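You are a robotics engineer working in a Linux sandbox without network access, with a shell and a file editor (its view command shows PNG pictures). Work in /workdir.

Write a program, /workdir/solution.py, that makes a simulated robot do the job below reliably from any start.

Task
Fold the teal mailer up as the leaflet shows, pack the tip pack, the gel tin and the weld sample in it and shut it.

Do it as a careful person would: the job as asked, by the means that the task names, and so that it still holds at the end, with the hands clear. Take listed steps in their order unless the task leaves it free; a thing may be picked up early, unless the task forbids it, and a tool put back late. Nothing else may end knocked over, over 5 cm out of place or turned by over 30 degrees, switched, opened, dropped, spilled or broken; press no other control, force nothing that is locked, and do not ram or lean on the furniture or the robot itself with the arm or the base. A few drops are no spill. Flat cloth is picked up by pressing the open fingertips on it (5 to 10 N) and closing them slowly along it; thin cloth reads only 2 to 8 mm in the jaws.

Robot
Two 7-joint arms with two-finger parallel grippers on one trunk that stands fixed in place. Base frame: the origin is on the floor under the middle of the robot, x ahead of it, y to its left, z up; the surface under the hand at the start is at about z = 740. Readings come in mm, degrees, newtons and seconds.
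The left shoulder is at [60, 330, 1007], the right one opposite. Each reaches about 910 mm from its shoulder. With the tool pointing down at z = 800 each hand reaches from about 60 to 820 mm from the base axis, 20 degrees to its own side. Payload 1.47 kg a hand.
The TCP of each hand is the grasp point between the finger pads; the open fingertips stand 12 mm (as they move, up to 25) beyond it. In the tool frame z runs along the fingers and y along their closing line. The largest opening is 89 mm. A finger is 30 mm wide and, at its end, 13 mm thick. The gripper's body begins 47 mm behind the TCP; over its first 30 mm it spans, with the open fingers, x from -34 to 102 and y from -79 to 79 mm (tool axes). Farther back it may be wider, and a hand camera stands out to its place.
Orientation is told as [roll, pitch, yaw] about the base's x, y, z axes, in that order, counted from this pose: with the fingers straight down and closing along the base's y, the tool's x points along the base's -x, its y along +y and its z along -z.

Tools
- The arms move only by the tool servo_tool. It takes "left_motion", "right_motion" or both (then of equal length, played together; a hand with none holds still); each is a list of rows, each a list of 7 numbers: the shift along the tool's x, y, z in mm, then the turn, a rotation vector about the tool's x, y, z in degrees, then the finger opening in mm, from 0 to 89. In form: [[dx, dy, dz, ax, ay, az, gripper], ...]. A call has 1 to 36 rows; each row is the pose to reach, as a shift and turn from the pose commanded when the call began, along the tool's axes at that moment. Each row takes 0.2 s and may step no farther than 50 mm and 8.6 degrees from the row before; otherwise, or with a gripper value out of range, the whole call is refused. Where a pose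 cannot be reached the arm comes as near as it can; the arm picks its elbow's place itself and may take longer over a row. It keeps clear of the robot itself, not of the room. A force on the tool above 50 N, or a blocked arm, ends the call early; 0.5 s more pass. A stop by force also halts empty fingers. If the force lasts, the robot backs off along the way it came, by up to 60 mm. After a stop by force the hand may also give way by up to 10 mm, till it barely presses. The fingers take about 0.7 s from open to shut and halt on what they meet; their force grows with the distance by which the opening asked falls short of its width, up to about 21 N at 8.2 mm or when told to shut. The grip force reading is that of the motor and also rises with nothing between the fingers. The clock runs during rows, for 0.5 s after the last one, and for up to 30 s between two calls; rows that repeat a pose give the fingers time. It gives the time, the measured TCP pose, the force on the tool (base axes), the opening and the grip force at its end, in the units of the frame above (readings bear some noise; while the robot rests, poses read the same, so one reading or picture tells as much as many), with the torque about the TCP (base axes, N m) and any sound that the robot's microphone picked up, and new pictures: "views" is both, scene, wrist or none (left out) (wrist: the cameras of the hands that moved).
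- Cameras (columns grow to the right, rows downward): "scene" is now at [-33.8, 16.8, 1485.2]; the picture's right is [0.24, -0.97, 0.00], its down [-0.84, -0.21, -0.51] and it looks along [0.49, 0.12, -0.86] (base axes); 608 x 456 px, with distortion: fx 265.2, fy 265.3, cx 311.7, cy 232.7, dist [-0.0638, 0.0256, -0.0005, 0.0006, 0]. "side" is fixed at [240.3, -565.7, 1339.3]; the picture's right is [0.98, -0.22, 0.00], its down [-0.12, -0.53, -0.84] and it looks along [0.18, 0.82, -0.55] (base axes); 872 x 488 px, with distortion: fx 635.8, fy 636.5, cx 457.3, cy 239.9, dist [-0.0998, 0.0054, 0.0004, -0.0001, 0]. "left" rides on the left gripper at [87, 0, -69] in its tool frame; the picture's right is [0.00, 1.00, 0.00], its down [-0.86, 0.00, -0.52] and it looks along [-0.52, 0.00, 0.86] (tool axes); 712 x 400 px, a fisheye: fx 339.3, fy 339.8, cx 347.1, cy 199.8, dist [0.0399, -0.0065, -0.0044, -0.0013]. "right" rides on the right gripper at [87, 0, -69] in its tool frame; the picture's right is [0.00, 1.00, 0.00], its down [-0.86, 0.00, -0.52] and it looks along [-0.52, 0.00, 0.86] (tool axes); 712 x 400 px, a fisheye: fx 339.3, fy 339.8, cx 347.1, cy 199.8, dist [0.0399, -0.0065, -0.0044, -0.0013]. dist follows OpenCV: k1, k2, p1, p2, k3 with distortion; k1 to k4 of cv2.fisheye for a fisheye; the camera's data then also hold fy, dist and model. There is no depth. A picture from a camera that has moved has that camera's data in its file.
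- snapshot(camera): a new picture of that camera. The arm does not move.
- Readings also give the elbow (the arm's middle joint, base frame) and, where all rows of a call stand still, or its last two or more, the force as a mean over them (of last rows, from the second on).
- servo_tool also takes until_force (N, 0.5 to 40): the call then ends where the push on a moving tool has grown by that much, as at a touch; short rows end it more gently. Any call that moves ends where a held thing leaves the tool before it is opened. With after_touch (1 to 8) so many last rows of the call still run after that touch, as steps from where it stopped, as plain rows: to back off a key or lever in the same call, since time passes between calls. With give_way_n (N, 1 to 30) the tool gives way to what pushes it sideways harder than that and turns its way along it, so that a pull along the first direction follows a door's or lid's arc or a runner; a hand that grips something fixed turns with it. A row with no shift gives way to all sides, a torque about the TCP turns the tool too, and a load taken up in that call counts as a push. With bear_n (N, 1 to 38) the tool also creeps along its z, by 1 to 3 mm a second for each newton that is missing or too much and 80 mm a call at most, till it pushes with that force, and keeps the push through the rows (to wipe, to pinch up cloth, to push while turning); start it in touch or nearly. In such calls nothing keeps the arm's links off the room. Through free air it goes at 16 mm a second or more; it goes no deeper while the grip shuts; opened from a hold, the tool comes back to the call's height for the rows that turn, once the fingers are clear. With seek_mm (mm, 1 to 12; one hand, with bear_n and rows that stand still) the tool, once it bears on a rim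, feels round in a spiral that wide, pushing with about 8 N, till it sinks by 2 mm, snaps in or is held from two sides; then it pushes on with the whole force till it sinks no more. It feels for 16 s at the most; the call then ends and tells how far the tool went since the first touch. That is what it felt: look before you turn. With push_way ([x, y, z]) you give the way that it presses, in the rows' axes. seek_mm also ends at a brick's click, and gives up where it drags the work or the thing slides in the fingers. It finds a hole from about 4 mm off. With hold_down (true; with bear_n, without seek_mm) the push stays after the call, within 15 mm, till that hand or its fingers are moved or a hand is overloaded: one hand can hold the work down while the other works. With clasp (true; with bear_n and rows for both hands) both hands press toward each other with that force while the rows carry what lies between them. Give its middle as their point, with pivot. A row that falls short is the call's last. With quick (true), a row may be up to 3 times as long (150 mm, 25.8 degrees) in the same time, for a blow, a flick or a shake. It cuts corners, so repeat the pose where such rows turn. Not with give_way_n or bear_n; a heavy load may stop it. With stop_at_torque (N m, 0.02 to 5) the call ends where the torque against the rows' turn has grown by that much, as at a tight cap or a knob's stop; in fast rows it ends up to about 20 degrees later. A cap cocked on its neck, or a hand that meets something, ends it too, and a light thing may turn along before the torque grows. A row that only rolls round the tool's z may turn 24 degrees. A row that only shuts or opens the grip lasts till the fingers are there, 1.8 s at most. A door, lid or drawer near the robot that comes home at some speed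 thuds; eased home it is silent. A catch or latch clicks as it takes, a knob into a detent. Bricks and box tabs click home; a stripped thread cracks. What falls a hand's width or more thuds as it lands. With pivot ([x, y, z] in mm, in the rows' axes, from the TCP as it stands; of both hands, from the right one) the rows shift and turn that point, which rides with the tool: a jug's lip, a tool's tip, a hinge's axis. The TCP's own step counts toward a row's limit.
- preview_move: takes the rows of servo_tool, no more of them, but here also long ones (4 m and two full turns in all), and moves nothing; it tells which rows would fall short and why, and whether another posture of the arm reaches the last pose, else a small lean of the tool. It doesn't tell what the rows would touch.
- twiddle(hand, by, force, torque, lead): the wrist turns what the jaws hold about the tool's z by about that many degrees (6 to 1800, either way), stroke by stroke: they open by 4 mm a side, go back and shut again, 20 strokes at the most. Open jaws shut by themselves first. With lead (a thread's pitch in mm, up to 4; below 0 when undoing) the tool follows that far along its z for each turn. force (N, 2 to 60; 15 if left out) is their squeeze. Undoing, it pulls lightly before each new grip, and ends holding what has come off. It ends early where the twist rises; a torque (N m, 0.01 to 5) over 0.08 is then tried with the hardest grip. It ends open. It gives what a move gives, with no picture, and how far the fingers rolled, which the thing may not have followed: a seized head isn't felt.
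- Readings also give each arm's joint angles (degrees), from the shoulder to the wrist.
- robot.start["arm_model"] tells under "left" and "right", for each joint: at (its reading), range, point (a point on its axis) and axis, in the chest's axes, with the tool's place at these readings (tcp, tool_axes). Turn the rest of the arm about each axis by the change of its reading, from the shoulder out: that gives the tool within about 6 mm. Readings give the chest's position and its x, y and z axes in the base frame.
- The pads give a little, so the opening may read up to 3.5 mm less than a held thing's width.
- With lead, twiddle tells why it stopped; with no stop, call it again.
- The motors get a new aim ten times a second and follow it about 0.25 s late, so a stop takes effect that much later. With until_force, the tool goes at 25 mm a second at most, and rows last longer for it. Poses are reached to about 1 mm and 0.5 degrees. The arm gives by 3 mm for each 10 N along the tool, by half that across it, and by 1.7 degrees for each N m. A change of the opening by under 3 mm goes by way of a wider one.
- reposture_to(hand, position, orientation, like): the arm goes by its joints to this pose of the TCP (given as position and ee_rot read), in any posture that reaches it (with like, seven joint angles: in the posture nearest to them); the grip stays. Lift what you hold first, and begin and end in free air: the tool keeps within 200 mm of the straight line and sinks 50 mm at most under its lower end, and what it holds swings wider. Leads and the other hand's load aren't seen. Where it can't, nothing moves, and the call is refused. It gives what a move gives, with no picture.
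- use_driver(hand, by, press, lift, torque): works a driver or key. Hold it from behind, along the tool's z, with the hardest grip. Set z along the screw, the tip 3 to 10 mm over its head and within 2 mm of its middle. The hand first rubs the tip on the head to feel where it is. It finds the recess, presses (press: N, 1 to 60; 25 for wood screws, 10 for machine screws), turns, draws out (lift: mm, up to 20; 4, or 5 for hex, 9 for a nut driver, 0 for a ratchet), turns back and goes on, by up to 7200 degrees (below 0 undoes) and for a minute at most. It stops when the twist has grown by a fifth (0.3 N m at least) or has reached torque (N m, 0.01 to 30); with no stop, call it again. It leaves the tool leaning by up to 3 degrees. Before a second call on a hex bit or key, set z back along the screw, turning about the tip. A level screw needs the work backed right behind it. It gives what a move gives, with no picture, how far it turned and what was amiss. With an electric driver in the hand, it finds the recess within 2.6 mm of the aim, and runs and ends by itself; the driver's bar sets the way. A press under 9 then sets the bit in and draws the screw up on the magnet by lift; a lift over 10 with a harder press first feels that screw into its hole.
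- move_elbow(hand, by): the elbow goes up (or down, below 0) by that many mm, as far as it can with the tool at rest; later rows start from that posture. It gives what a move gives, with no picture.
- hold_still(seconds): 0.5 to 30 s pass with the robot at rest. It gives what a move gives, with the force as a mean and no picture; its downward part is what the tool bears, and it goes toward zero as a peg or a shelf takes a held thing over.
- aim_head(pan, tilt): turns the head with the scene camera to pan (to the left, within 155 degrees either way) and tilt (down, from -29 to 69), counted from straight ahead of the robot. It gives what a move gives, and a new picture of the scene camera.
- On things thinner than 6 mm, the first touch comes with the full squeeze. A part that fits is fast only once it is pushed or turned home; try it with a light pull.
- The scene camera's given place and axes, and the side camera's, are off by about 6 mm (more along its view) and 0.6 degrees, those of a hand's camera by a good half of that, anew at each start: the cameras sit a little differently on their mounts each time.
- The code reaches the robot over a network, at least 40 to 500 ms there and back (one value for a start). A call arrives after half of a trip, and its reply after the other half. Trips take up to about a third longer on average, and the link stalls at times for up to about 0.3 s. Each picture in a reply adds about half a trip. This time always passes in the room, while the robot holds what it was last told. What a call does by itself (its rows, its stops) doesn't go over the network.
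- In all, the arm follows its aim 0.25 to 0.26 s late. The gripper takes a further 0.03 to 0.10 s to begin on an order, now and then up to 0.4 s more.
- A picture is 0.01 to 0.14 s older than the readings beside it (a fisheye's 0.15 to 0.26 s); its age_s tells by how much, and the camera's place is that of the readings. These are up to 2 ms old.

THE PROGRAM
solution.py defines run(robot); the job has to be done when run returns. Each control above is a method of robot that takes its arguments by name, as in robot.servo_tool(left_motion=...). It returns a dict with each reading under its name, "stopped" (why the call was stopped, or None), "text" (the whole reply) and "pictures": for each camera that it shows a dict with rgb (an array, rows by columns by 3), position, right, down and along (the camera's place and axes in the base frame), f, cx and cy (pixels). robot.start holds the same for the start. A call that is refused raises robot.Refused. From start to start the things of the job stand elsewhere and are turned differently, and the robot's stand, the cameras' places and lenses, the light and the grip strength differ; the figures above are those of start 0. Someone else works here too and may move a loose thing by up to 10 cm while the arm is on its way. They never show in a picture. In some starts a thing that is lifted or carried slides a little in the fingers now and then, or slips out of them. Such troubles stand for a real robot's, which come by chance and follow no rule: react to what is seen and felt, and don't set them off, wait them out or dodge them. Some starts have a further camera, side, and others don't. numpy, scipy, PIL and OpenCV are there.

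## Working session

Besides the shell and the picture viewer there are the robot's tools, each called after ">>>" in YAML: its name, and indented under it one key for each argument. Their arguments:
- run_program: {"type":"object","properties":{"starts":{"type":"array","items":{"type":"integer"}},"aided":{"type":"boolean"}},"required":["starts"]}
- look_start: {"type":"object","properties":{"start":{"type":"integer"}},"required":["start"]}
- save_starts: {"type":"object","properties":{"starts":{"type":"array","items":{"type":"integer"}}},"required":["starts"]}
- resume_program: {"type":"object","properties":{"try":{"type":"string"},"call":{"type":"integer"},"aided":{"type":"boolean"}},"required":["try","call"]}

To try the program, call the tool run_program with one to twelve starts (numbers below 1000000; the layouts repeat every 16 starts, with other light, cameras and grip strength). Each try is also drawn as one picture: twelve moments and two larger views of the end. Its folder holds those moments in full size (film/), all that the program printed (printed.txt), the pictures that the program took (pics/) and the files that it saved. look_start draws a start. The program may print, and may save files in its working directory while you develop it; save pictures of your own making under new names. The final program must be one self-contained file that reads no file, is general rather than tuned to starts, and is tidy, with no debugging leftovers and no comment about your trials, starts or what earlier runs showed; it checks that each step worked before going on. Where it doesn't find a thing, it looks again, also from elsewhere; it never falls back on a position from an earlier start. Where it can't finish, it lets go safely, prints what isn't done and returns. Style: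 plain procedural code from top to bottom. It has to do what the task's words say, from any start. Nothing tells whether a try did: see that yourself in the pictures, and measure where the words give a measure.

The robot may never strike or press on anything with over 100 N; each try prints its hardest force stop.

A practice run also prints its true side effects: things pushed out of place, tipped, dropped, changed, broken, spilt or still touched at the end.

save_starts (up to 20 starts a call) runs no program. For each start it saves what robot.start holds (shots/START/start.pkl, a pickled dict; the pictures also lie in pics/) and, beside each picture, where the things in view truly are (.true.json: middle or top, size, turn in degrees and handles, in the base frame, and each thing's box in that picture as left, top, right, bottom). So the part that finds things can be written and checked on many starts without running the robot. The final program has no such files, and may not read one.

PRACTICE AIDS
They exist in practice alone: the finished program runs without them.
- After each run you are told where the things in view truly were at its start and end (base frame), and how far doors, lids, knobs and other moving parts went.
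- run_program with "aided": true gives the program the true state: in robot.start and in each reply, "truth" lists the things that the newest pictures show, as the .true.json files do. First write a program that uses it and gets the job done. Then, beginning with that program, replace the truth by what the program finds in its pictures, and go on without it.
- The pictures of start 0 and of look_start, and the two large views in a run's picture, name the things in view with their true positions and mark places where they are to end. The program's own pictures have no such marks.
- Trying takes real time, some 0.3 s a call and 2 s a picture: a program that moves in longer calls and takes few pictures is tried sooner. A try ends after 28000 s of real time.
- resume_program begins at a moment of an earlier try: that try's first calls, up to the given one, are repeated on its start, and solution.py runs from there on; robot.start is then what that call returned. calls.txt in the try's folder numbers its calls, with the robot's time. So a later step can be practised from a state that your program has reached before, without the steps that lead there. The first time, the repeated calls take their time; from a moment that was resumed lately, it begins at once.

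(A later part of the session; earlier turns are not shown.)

View /workdir/tmp/a.png

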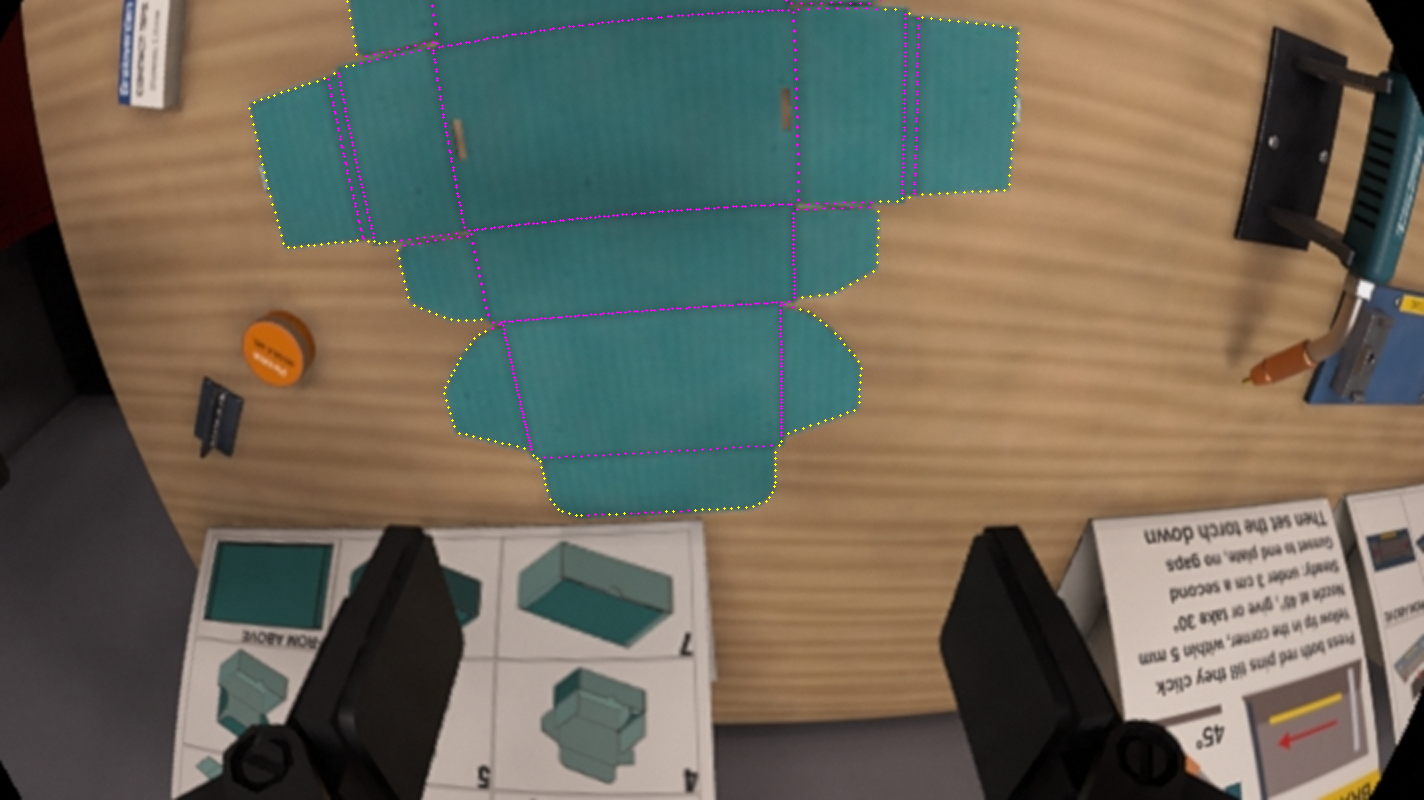

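```bash
cd /workdir && ls -la . src dev keep && cat dev/lib.py
```

```text
.:
total 1788
drwxr-xr-x 11 agent agent    4096 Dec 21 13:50 .
drwxr-xr-x 22 root  root     4096 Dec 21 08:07 ..
drwxr-xr-x  2 agent agent    4096 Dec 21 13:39 __pycache__
drwxr-xr-x  2 agent agent    4096 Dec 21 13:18 dev
drwxr-xr-x  2 agent agent    4096 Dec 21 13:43 keep
-rw-r--r--  1 agent agent     936 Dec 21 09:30 kin.py
-rw-r--r--  1 agent agent    1232 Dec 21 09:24 lay.py
-rwxr-xr-x  1 agent agent     259 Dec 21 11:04 lg
-rwxr-xr-x  1 agent agent     103 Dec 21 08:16 mk.sh
-rw-r--r--  1 agent agent    2943 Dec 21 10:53 off.py
drwxr-xr-x  2 agent agent    4096 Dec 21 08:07 pics
-rwxr-xr-x  1 agent agent     543 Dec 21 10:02 rs
drwxr-xr-x 53 agent agent    4096 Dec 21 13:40 runs
drwxr-xr-x 18 agent agent    4096 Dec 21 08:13 shots
-rw-r--r--  1 agent agent   53160 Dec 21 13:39 solution.py
drwxr-xr-x  2 agent agent    4096 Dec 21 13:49 src
drwxr-xr-x  3 agent agent    4096 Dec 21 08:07 start0
-rw-r--r--  1 agent agent     654 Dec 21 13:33 t1.py
-rw-r--r--  1 agent agent     867 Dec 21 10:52 t2.py
-rw-r--r--  1 agent agent     840 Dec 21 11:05 t3.py
-rw-r--r--  1 agent agent     532 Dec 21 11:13 t4.py
drwxr-xr-x  2 agent agent    4096 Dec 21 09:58 tmp
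-rw-r--r--  1 agent agent    1704 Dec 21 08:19 tools.py
-rw-r--r--  1 agent agent 1683421 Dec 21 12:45 v.png
-rw-r--r--  1 agent agent    1265 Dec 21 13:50 v1.py

dev:
total 124
drwxr-xr-x  2 agent agent  4096 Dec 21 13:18 .
drwxr-xr-x 11 agent agent  4096 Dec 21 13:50 ..
-rw-r--r--  1 agent agent   881 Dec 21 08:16 e1.py
-rw-r--r--  1 agent agent  1393 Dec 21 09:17 e10.py
-rw-r--r--  1 agent agent  1747 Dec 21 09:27 e11.py
-rw-r--r--  1 agent agent   501 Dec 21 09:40 e12.py
-rw-r--r--  1 agent agent   262 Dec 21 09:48 e13.py
-rw-r--r--  1 agent agent   954 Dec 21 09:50 e14.py
-rw-r--r--  1 agent agent  1319 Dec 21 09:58 e15.py
-rw-r--r--  1 agent agent  2704 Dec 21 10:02 e16.py
-rw-r--r--  1 agent agent  1326 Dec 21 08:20 e2.py
-rw-r--r--  1 agent agent  1643 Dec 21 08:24 e3.py
-rw-r--r--  1 agent agent   993 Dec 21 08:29 e4.py
-rw-r--r--  1 agent agent  1331 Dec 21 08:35 e5.py
-rw-r--r--  1 agent agent  1229 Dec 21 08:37 e6.py
-rw-r--r--  1 agent agent  1256 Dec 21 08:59 e7.py
-rw-r--r--  1 agent agent   790 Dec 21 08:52 e8.py
-rw-r--r--  1 agent agent   972 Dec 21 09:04 e9.py
-rw-r--r--  1 agent agent   485 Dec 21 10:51 g.py
-rw-r--r--  1 agent agent 18627 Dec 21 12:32 lib.py
-rw-r--r--  1 agent agent   165 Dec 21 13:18 m.py
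-rw-r--r--  1 agent agent 13280 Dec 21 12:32 s1.py
-rw-r--r--  1 agent agent  6287 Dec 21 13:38 s2.py

keep:
total 124
drwxr-xr-x  2 agent agent  4096 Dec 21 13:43 .
drwxr-xr-x 11 agent agent  4096 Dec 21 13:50 ..
-rw-r--r--  1 agent agent   881 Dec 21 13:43 e1.py
-rw-r--r--  1 agent agent  1393 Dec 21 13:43 e10.py
-rw-r--r--  1 agent agent  1747 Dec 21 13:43 e11.py
-rw-r--r--  1 agent agent   501 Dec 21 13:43 e12.py
-rw-r--r--  1 agent agent   262 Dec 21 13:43 e13.py
-rw-r--r--  1 agent agent   954 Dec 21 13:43 e14.py
-rw-r--r--  1 agent agent  1319 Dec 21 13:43 e15.py
-rw-r--r--  1 agent agent  2704 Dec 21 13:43 e16.py
-rw-r--r--  1 agent agent  1326 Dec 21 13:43 e2.py
-rw-r--r--  1 agent agent  1643 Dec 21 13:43 e3.py
-rw-r--r--  1 agent agent   993 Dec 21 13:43 e4.py
-rw-r--r--  1 agent agent  1331 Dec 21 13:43 e5.py
-rw-r--r--  1 agent agent  1229 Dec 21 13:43 e6.py
-rw-r--r--  1 agent agent  1256 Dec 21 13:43 e7.py
-rw-r--r--  1 agent agent   790 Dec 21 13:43 e8.py
-rw-r--r--  1 agent agent   972 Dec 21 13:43 e9.py
-rw-r--r--  1 agent agent   485 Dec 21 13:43 g.py
-rw-r--r--  1 agent agent 18627 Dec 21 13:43 lib.py
-rw-r--r--  1 agent agent   165 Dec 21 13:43 m.py
-rw-r--r--  1 agent agent 13280 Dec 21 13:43 s1.py
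-rw-r--r--  1 agent agent  6287 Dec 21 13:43 s2.py

src:
total 24
drwxr-xr-x  2 agent agent 4096 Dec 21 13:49 .
drwxr-xr-x 11 agent agent 4096 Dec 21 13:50 ..
-rw-r--r--  1 agent agent 4765 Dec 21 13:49 a_model.py
-rw-r--r--  1 agent agent 6416 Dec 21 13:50 b_vision.py
import numpy as np, cv2, pickle, time, re
from scipy.spatial.transform import Rotation as Rot
np.set_printoptions(precision=1, suppress=True, linewidth=200)
R0 = np.diag([-1., 1., -1.])
HANDS = ('left', 'right')
S = {}
def rot_of(rpy): return Rot.from_euler('xyz', rpy, degrees=True).as_matrix() @ R0
def rpy_of(R): return Rot.from_matrix(R @ R0).as_euler('xyz', degrees=True)
def turn(axis, deg):
    a = np.array(axis, float); return Rot.from_rotvec(a / np.linalg.norm(a) * np.radians(deg)).as_matrix()
def meas(h): r = S['r']; return np.array(r[h + '_position']), rot_of(r[h + '_ee_rot'])
LOG = open('log.txt', 'w', buffering=1)
def print(*a): LOG.write(' '.join(str(x) for x in a) + '\n')
class Abort(Exception): pass
def run(robot):
    init(robot)
    try: main(robot)
    except Abort:
        print('ABORT'); st('', 'left'); st('', 'right'); angles('abort', ('side', 'scene'))
def init(robot):
    S['robot'] = robot; S['start'] = robot.start; S['r'] = robot.start; S['n'] = 0; S['truth'] = {}
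    for h in HANDS:
        S[h] = meas(h) + (min(89., robot.start[h + '_grip_width']),)
    note(robot.start)
def note(r):
    if 'left_position' in r: S['r'] = r
    S.setdefault('heard', []).extend(l for l in r.get('text', '').split('\n') if 'heard' in l)
    for t in r.get('truth', []) or []: S['truth'][t['name']] = t
    return r
def rows_between(a, b, n):
    rv = Rot.from_matrix(a[1].T @ b[1]).as_rotvec()
    return [(a[0] + (b[0] - a[0]) * k / n, a[1] @ Rot.from_rotvec(rv * k / n).as_matrix(), a[2] + (b[2] - a[2]) * k / n) for k in range(1, n + 1)]
def move(left=None, right=None, step=40., astep=8., **kw):
    ways = {h: (w if isinstance(w, list) else [w]) for h, w in zip(HANDS, (left, right)) if w is not None}
    m = max(len(w) for w in ways.values())
    last = {h: S[h] for h in ways}; rows = {h: [] for h in ways}
    for i in range(m):
        nxt = {}
        for h, w in ways.items():
            q = w[min(i, len(w) - 1)]
            nxt[h] = (np.array(q[0], float) if q[0] is not None else last[h][0], q[1] if q[1] is not None else last[h][1], q[2] if q[2] is not None else last[h][2])
        n = max(max(np.linalg.norm(nxt[h][0] - last[h][0]) / step, np.degrees(Rot.from_matrix(last[h][1].T @ nxt[h][1]).magnitude()) / astep) for h in ways)
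        n = max(1, int(np.ceil(n - 1e-6)))
        for h in ways: rows[h] += rows_between(last[h], nxt[h], n)
        last = nxt
    total = len(next(iter(rows.values())))
    for s in range(0, total, 36):
        args = {}
        for h in ways:
            p, R, _ = S[h]
            args[h + '_motion'] = [[*(R.T @ (q[0] - p)).tolist(), *Rot.from_matrix(R.T @ q[1]).as_rotvec(degrees=True).tolist(), float(np.clip(q[2], 0, 89))] for q in rows[h][s:s + 36]]
        r = note(S['robot'].servo_tool(**args, **kw)); S['n'] += 1
        for h in ways:
            S[h] = rows[h][s:s + 36][-1]
            p, R = meas(h)
            err = np.linalg.norm(p - S[h][0]); aerr = np.degrees(Rot.from_matrix(R.T @ S[h][1]).magnitude())
            if r['stopped'] or 'out of reach' in r['text'] or 'bear_n' in kw:
                if 'out of reach' in r['text'] or 'passed its limit' in r['text'] or not ('until_force' in kw or 'bear_n' in kw):
                    print('  !!', h, 'err', round(err, 1), round(aerr, 1), r['stopped'][:60] if r['stopped'] else extra(r)[:300])
                    if S.get('strict', True) and 'held thing' not in r['text']: raise Abort()
                S[h] = (p, R, S[h][2])
        if r['stopped'] and 'held thing' in r['stopped'] and not S.get('watch'):
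            k = s + int(re.search(r'row (\d+)', r['stopped']).group(1)) - 1
            return move(**{h: rows[h][min(k, total - 1):] for h in ways}, step=45, astep=8.4, **kw)
        if r['stopped']:
            if 'as much as was asked' not in r['stopped']: print('  stop:', r['stopped'][:120])
            break
    return r
def extra(r):
    skip = ('clock', 'left_', 'right_', 'chest', 'head')
    return ' | '.join(l for l in r['text'].split('\n') if not l.startswith(skip) and 'joints allow' not in l)
def repose(h, p, R, like=None):
    kw = {} if like is None else {'like': list(like)}
    r = note(S['robot'].reposture_to(hand=h, position=[float(x) for x in p], orientation=rpy_of(R).tolist(), **kw))
    S[h] = meas(h) + (S[h][2],)
    return r
def snap(cam, name=None):
    r = note(S['robot'].snapshot(camera=cam)); pic = r['pictures'][cam]
    if name: pickle.dump(pic, open(name + '.pkl', 'wb'))
    return pic
def show(tag, h):
    r = S['r']; print(tag, h, 'p', np.array(r[h + '_position']), 'rot', r[h + '_ee_rot'], 'F', r[h + '_contact_force'], 'g', r[h + '_grip_width'], 'q', np.round(r[h + '_joint angles']).astype(int), extra(r))
def angles(tag='', cams=('side',)):
    S['truth'] = {}
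    for c in cams: snap(c)
    T = S['truth']
    print(tag, {n[12:]: round(t['now']) for n, t in T.items() if 'now' in t and abs(t['now']) > 0.6}, [T['teal mailer'][k] for k in ('centre', 'yaw', 'tilt')] if 'teal mailer' in T else '')
def frame():
    t = S['truth']['teal mailer']
    S['O'] = np.array([t['centre'][0], t['centre'][1], 740.]); S['M'] = turn([0, 0, 1], t['yaw'])
def W(u, v, z): return S['O'] + S['M'] @ np.array([u, v, z], float)
def tipoff(g): return float(np.sqrt(55 ** 2 - (g / 2 - 8.1) ** 2) - 29.7)
def tool(z, x):
    """orientation from finger direction and camera side, in the mailer frame"""
    z = np.array(z, float); z /= np.linalg.norm(z); x = np.array(x, float); x -= z * (x @ z); x /= np.linalg.norm(x)
    return S['M'] @ np.column_stack([x, np.cross(z, x), z])
def at(p, R, g=0., off=(0, 0, 0)):
    """pose that puts the point off (tool axes, from the middle of the fingertips) at p (mailer frame)"""
    return (W(*p) - R @ (np.array(off, float) + [0, 0, tipoff(g)]), R, g)
def shift(h, d): return (S[h][0] + S['M'] @ np.array(d, float), S[h][1], S[h][2])
def where(h, off=(0, 0, 0)):
    p, R = meas(h); return S['M'].T @ (p + R @ (np.array(off, float) + [0, 0, tipoff(S[h][2])]) - S['O'])
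def force(h): return S['M'].T @ np.array(S['r'][h + '_contact_force'])
def st(tag, h, off=(0,0,0)): print(tag, h, 'tip', where(h, off), 'F', force(h), 'q', np.round(S['r'][h + '_joint angles']).astype(int), 'sw%d' % swivel(h, fk(h, S['r'][h + '_joint angles'])[2]), (S['r']['stopped'] or '')[:18], S['r'].get('sound', ''))
def settle(h, goal=None, tol=0.5, n=3):
    goal = goal or S[h]
    for _ in range(n):
        e = goal[0] - meas(h)[0]
        if np.linalg.norm(e) < tol: break
        move(**{h: (S[h][0] + e, S[h][1], S[h][2])})
def press(h, f, way=(0, 0, -1), n=3, **kw):
    return move(**{h: [S[h]] * n}, bear_n=f, push_way=list(S[h][1].T @ S['M'] @ np.array(way, float)), **kw)
def mean_force(h, s=1.5):
    r = note(S['robot'].hold_still(seconds=s)); return np.round(force(h), 2).tolist()

def yaw_now(): return np.degrees(np.arctan2(S['M'][1, 0], S['M'][0, 0]))
def drag(h, goal, yaw, x=(0, -1, 0), uv=(0, 25), f=12, tol=6):
    for it in range(8):
        d = np.array([*goal, 740.]) - S['O']; da = (yaw - yaw_now() + 180) % 360 - 180
        print('drag err', d, round(da, 1))
        if np.linalg.norm(d) < tol and abs(da) < 7: break
        R = tool([0, 0, -1], x)
        move(**{h: at((*uv, 10), R, 89)})
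        move(**{h: at((*uv, -5), R, 89)}, until_force=4, step=3); press(h, f)
        c = W(*uv, 0); c1 = np.array([*goal, 740.]) + turn([0, 0, 1], yaw) @ [*uv, 0]
        d = (c1 - c) * 1.4; d *= min(1, 70 / np.linalg.norm(d))
        move(**{h: (S[h][0] + d, turn([0, 0, 1], np.clip(da * 1.4, -30, 30)) @ R, 89)}, step=6, astep=3, bear_n=f); st('dragged', h)
        move(**{h: shift(h, (0, 0, 30))})
        snap(h); frame()
    move(**{h: shift(h, (0, 0, 60))})

UP = np.array([0, 0, 1.])
def across(n, phi, cam):
    """fingers closing along n, leaning by phi so that the finger on the n side rises"""
    a = np.radians(phi); n = np.array(n, float)
    return tool(n * np.sin(a) - UP * np.cos(a), cam), n * np.cos(a) + UP * np.sin(a), n * np.sin(a) - UP * np.cos(a)
def pinch_pose(h0, n, L, phi, cam, sink, slack, d=4.):
    R, y, z = across(n, phi, cam); n = np.array(n, float); h0 = np.array(h0, float)
    piv = h0 - n * (d + 9) + UP * 3.2
    b = piv + z * 0.8 - (h0 + UP * 0.5)
    s = -b @ y + np.sqrt((b @ y) ** 2 - b @ b + L * L); g = s - 9
    p, R, _ = at(piv + z * 0.8 + y * (9 + g / 2) - UP * sink, R, g + max(slack, 0))
    return p, R, g + slack
def G(h): return S['r'][h + '_grip_width'], S['r'][h + '_grip_force'], S['r'][h + '_ft_torque']

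def changed(n, a):
    old = S.setdefault('seen', {}).get(n, 0)
    if abs(a - old) > 1.2: S['seen'][n] = a
    return abs(a - old) > 1.2
def ang():
    T = {t['name']: t for t in S['r'].get('truth', []) or []}
    return ({n[12:]: round(t['now']) for n, t in T.items() if 'now' in t and changed(n, t['now'])}, [T['teal mailer'][k] for k in ('centre', 'yaw', 'tilt')] if 'teal mailer' in T else '')

SHOULDER = {'left': np.array([60., 330.]), 'right': np.array([60., -330.])}
def wrap(a): return (a + 180) % 360 - 180
def swing(z):
    k = np.cross(-UP, z); s = np.linalg.norm(k)
    return np.eye(3) if s < 1e-9 else Rot.from_rotvec(k / s * np.arctan2(s, -z[2])).as_matrix()
def heading(h, p, R):
    """azimuth of the camera side, unwrapped so that it never points at the arm's own shoulder"""
    x = swing(R[:, 2]).T @ R[:, 0]; w = (p - 247 * R[:, 2])[:2] - SHOULDER[h]
    az = np.degrees(np.arctan2(w[1], w[0])); return az + wrap(np.degrees(np.arctan2(x[1], x[0])) - az)
def path(h, a, b):
    ya, yb = heading(h, *a[:2]), heading(h, *b[:2]); out = []
    n = int(abs(yb - ya) // 45) + 1
    for t in np.arange(1, n + 1) / n:
        z = a[1][:, 2] * (1 - t) + b[1][:, 2] * t; z /= np.linalg.norm(z)
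        out.append((a[0] * (1 - t) + b[0] * t, swing(z) @ turn(UP, ya + (yb - ya) * t + 180) @ R0, a[2] * (1 - t) + b[2] * t))
    return out
def travel(h, goal, over=None, **kw):
    """up to the height over, across, and down to the goal"""
    a = S[h]; goal = (np.array(goal[0], float), goal[1], goal[2])
    if over is None: return move(**{h: path(h, a, goal)}, **kw)
    hi = lambda q: (np.array([q[0][0], q[0][1], max(q[0][2], 740 + over)]), q[1], q[2])
    return move(**{h: [hi(a)] + path(h, hi(a), hi(goal)) + [goal]}, **kw)
def lift(h, d): return move(**{h: (S[h][0] + UP * d, None, None)})
def log(tag, h):
    a, c = ang(); q = np.round(S['r'][h + '_joint angles']).astype(int); old = S.get('centre'); S['centre'] = c
    print(tag, h[0], np.round(where(h)).astype(int), 'F', force(h), 'g', G(h)[0], 'oth', np.round(force('left' if h == 'right' else 'right')).astype(int), a or '', c if c != old else '', q if abs(q).max() > 168 else '', ''.join(S.pop('heard', [])))
def PP(h0, n, phi, cam, b, g, sink):
    R, y, z = across(n, phi, cam); n = np.array(n, float)
    piv = np.array(h0, float) - n * b + UP * 3.2
    return at(piv + z * 0.8 + y * (9 + g / 2) - UP * sink, R, g)
def pinch(h, h0, n, cam, L, top=40, sink=11, b=31):
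    Q = lambda phi, g, s, sq=0: (PP(h0, n, phi, cam, b, g, s)[0] + off, across(n, phi, cam)[0], g - sq)
    off = np.zeros(3)
    travel(h, Q(-2, 89, -60)); move(**{h: Q(-2, 89, -5)}); settle(h)
    off = S[h][0] - PP(h0, n, -2, cam, b, 89, -5)[0]
    move(**{h: Q(-2, 89, sink)}, step=2); log('down', h)
    e = PP(h0, n, -2, cam, b, 89, 0)[0] - meas(h)[0]; print('lat', e); e[2] = 0; off = off + e
    g0 = L + b - 9
    move(**{h: [Q(-2, g, sink) for g in (86, 83)] + [Q(-2, g0, sink, s) for s in (0, 3, 6, 9, 12, 12)]}); log('sq', h)
    def gap(phi):
        a = np.radians(phi); return b * np.cos(a) + np.sqrt(L * L - (b * np.sin(a) + 2.) ** 2) - 9
    move(**{h: [Q(phi, gap(phi), sink, 12) for phi in np.arange(1, top + 1, 3.)]}); log('roll', h)
    snap(h)
    p, R, g = meas(h) + (S[h][2],)
    move(**{h: [(p + UP * 3, R, g + 12), (p + UP * 12, R, 89), (p + UP * 12, R, 89), (p + UP * 80, R, 89)]})
    angles('free', (h,)); frame()

def bear(h, f, tol=2., n=5):
    """lower or raise the hand till it presses down with f"""
    k = 3.5
    for _ in range(n):
        f0 = force(h)[2]
        if abs(f - f0) < tol: break
        d = np.clip((f - f0) / k, -5, 4); lift(h, -d)
        if f0 > 2 and force(h)[2] > 2 and abs(d) > .8: k = np.clip((force(h)[2] - f0) / d, 1.2, 6)
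    return k
def pinch(h, h0, n, cam, L, top=40, N=20, b=31, feed=6, sq=10):
    off = np.zeros(3)
    Q = lambda phi, g, s, sq=0: (PP(h0, n, phi, cam, b, g, s)[0] + off, across(n, phi, cam)[0], g - sq)
    g0 = L + b - 9; b += 4
    travel(h, Q(-2, 89, -60)); move(**{h: Q(-2, 89, -5)}); settle(h)
    off = S[h][0] - PP(h0, n, -2, cam, b, 89, -5)[0]
    move(**{h: Q(-2, 89, 2)}, step=2); log('down', h); b -= 4
    move(**{h: Q(-2, g0, 2)}); log('meet', h)
    k = bear(h, N); log('press %.1f' % k, h)
    off = off + S[h][0] - Q(-2, g0, 0)[0]
    move(**{h: [Q(-2, g0, 0, sq)] * 3}); log('sq', h)
    def gap(phi):
        a = np.radians(phi); return b * np.cos(a) + np.sqrt(L * L - (b * np.sin(a) + 2.) ** 2) - 9
    S['watch'] = True
    move(**{h: [Q(phi, gap(phi), 0, sq + feed * phi / top) for phi in np.arange(1, top + 1, 3.)]}); log('roll', h)
    S['watch'] = False
    snap(h)
    p, R, g = meas(h) + (S[h][2],)
    move(**{h: [(p + UP * 3, R, g + 12), (p + UP * 12, R, 89), (p + UP * 12, R, 89), (p + UP * 80, R, 89)]})
    angles('free', (h,)); frame()

def leaning(lean, cam):
    """tool whose wrist is displaced by lean = (deg toward u, deg toward v)"""
    return tool([-np.tan(np.radians(lean[0])), -np.tan(np.radians(lean[1])), -1], cam)
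def lowest(R, g):
    return min((R @ [x, y, 0])[2] for x in (-13, 13) for y in (-g / 2 - 6, g / 2 + 6))
def hold(h, uv, R, g=0., f=20., z=2.7, over=None):
    c = np.array([*uv, z - lowest(R, g)])
    travel(h, at(c + [0, 0, 40], R, g), over); move(**{h: at(c + [0, 0, 4], R, g)}, step=15); move(**{h: at(c - [0, 0, 2], R, g)}, step=3)
    bear(h, f, 3); log('hold', h)
def park(h, over=None):
    travel(h, ([380, 330 if h == 'left' else -200, 1100], rot_of([0, 0, 90 if h == 'left' else -90]), S[h][2]), over)

from scipy.optimize import least_squares
def rodrigues(a, t):
    K = np.array([[0, -a[2], a[1]], [a[2], 0, -a[0]], [-a[1], a[0], 0]]); return np.eye(3) + np.sin(t) * K + (1 - np.cos(t)) * K @ K
def fk(h, q):
    st = S['start']; m = st['arm_model'][h]; R = np.array(st['chest axes'], float).T; t = np.array(st['chest position'], float); pts = []
    for i in range(7):
        a = np.array(m['axis'][i]); c = np.array(m['point'][i]); pts.append(R @ c + t)
        Q = rodrigues(a / np.linalg.norm(a), np.radians(q[i] - m['at'][i])); t = t + R @ (c - Q @ c); R = R @ Q
    return R @ m['tcp'] + t, R @ np.array(m['tool_axes']).T, np.array(pts)
def swivel(h, pts):
    d = pts[5] - pts[0]; d /= np.linalg.norm(d); side = np.cross(UP, d); side /= np.linalg.norm(side); e = pts[3] - pts[0]
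    return np.degrees(np.arctan2(e @ side, e @ np.cross(d, side))) * (1 if h == 'left' else -1)
def ik(h, p, R, out=15., seed=None):
    s = 1 if h == 'right' else -1
    w = (p - 247 * R[:, 2])[:2] - SHOULDER[h]; az = np.degrees(np.arctan2(w[1], w[0]))
    lim = np.array(S['start']['arm_model'][h]['range'])
    q0 = np.array([s * az, 15, 0, 120, 0, 45, s * (az - heading(h, p, R))]) if seed is None else np.array(seed, float)
    def res(q):
        a, Q, pts = fk(h, q)
        return np.r_[a - p, 3 * Rot.from_matrix(R.T @ Q).as_rotvec(degrees=True), .1 * (swivel(h, pts) - out)]
    r = least_squares(res, np.clip(q0, lim[:, 0] + 3, lim[:, 1] - 3), bounds=(lim[:, 0] + 2, lim[:, 1] - 2), max_nfev=40)
    q = r.x; twin = np.r_[wrap(q[0] + 180), -q[1], wrap(q[2] + 180), q[3:]]
    return min(q, twin, key=lambda q: max(abs(q[0]), abs(q[2]))), np.linalg.norm(r.fun[:6])
def posture(h, goal=None, out=15.):
    p, R, g = goal or S[h]; q, err = ik(h, p, R, out)
    r = note(S['robot'].reposture_to(hand=h, position=[float(x) for x in p], orientation=rpy_of(R).tolist(), like=q.tolist()))
    S[h] = meas(h) + (S[h][2],); print('posture', h, round(err, 1), np.round(r[h + '_joint angles']).astype(int))

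def hover(h, goal, out=15., over=290):
    high = lambda q: (np.array([q[0][0], q[0][1], max(q[0][2], 740 + over)]), q[1], q[2])
    if S[h][0][2] < 739 + over or abs(S[h][2] - goal[2]) > 1: move(**{h: [high(S[h]), (None, None, goal[2])]})
    posture(h, high(goal), out); move(**{h: goal})
def checkpoint(name):
    pickle.dump({k: v for k, v in S.items() if k not in ('robot', 'start', 'r')} | {'start': {k: v for k, v in S['start'].items() if k != 'pictures'}, 'clock': S['r']['clock']}, open('cp_%s.pkl' % name, 'wb'))
    print('== checkpoint', name, S['r']['clock'])
def stages(robot, *fns):
    skip = False
    if 'RESUME' in globals():
        import base64; S.update(pickle.loads(base64.b64decode(RESUME[1]))); skip = True
    for f in fns:
        if not skip:
            f(robot); note(robot.hold_still(seconds=.5)); checkpoint(f.__name__)
        elif f.__name__ == RESUME[0]: skip = False

def mirrored(half): return half + [(-u, v) for u, v in half[::-1]]
PANELS = {'base': (None, (0, 0), 0, mirrored([(93.2, -51.5), (93.2, 51.5)])),
          'front wall': ('base', (0, -1), 51.5, mirrored([(90, -51.5), (90, -109.5), (10, -109.5), (7, -102.5), (0, -99.5)])),
          'back wall': ('base', (0, 1), 51.5, mirrored([(90, 51.5), (90, 109.4)])),
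          'lid': ('back wall', (0, 1), 109.4, mirrored([(82, 109.4), (82, 209)])),
          'tuck flap': ('lid', (0, 1), 209, mirrored([(78, 209), (78, 242), (73, 255), (60, 260)]))}
for s, side in ((1, 'right'), (-1, 'left')):
    flip = lambda pts, e=1: [(s * u, e * v) for u, v in pts]
    for e, end in ((-1, 'front'), (1, 'back')):
        PANELS[f'{side} {end} ear'] = (end + ' wall', (s, 0), 90, flip([(90, 55), (138, 55), (138, 92), (112, 106), (90, 107)], e))
    PANELS[side + ' outer wall'] = ('base', (s, 0), 93.2, flip([(93.2, -52), (151, -52), (151, 52), (93.2, 52)]))
    PANELS[side + ' wall top'] = (side + ' outer wall', (s, 0), 151, flip([(151, -50), (158, -50), (158, 50), (151, 50)]))
    PANELS[side + ' inner wall'] = (side + ' wall top', (s, 0), 158, flip([(158, -48.5), (215, -45.5), (215, 45.5), (158, 48.5)]))
    PANELS[side + ' lid wing'] = ('lid', (s, 0), 82, flip([(82, 110), (100, 117), (113, 129), (131.5, 153), (131.5, 185), (82, 202)]))
def placed(name, pts, folds):
    """points of a panel of the flat blank, folded by the given angles, in the mailer frame"""
    P = np.column_stack([np.array(pts, float), np.zeros(len(pts))])
    while name != 'base':
        parent, n, d, _ = PANELS[name]; n = np.array([*n, 0.])
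        P = (P - n * d) @ rodrigues(np.cross(n, UP), np.radians(folds.get(name, 0))).T + n * d; name = parent
    return P + UP * 1.35
```

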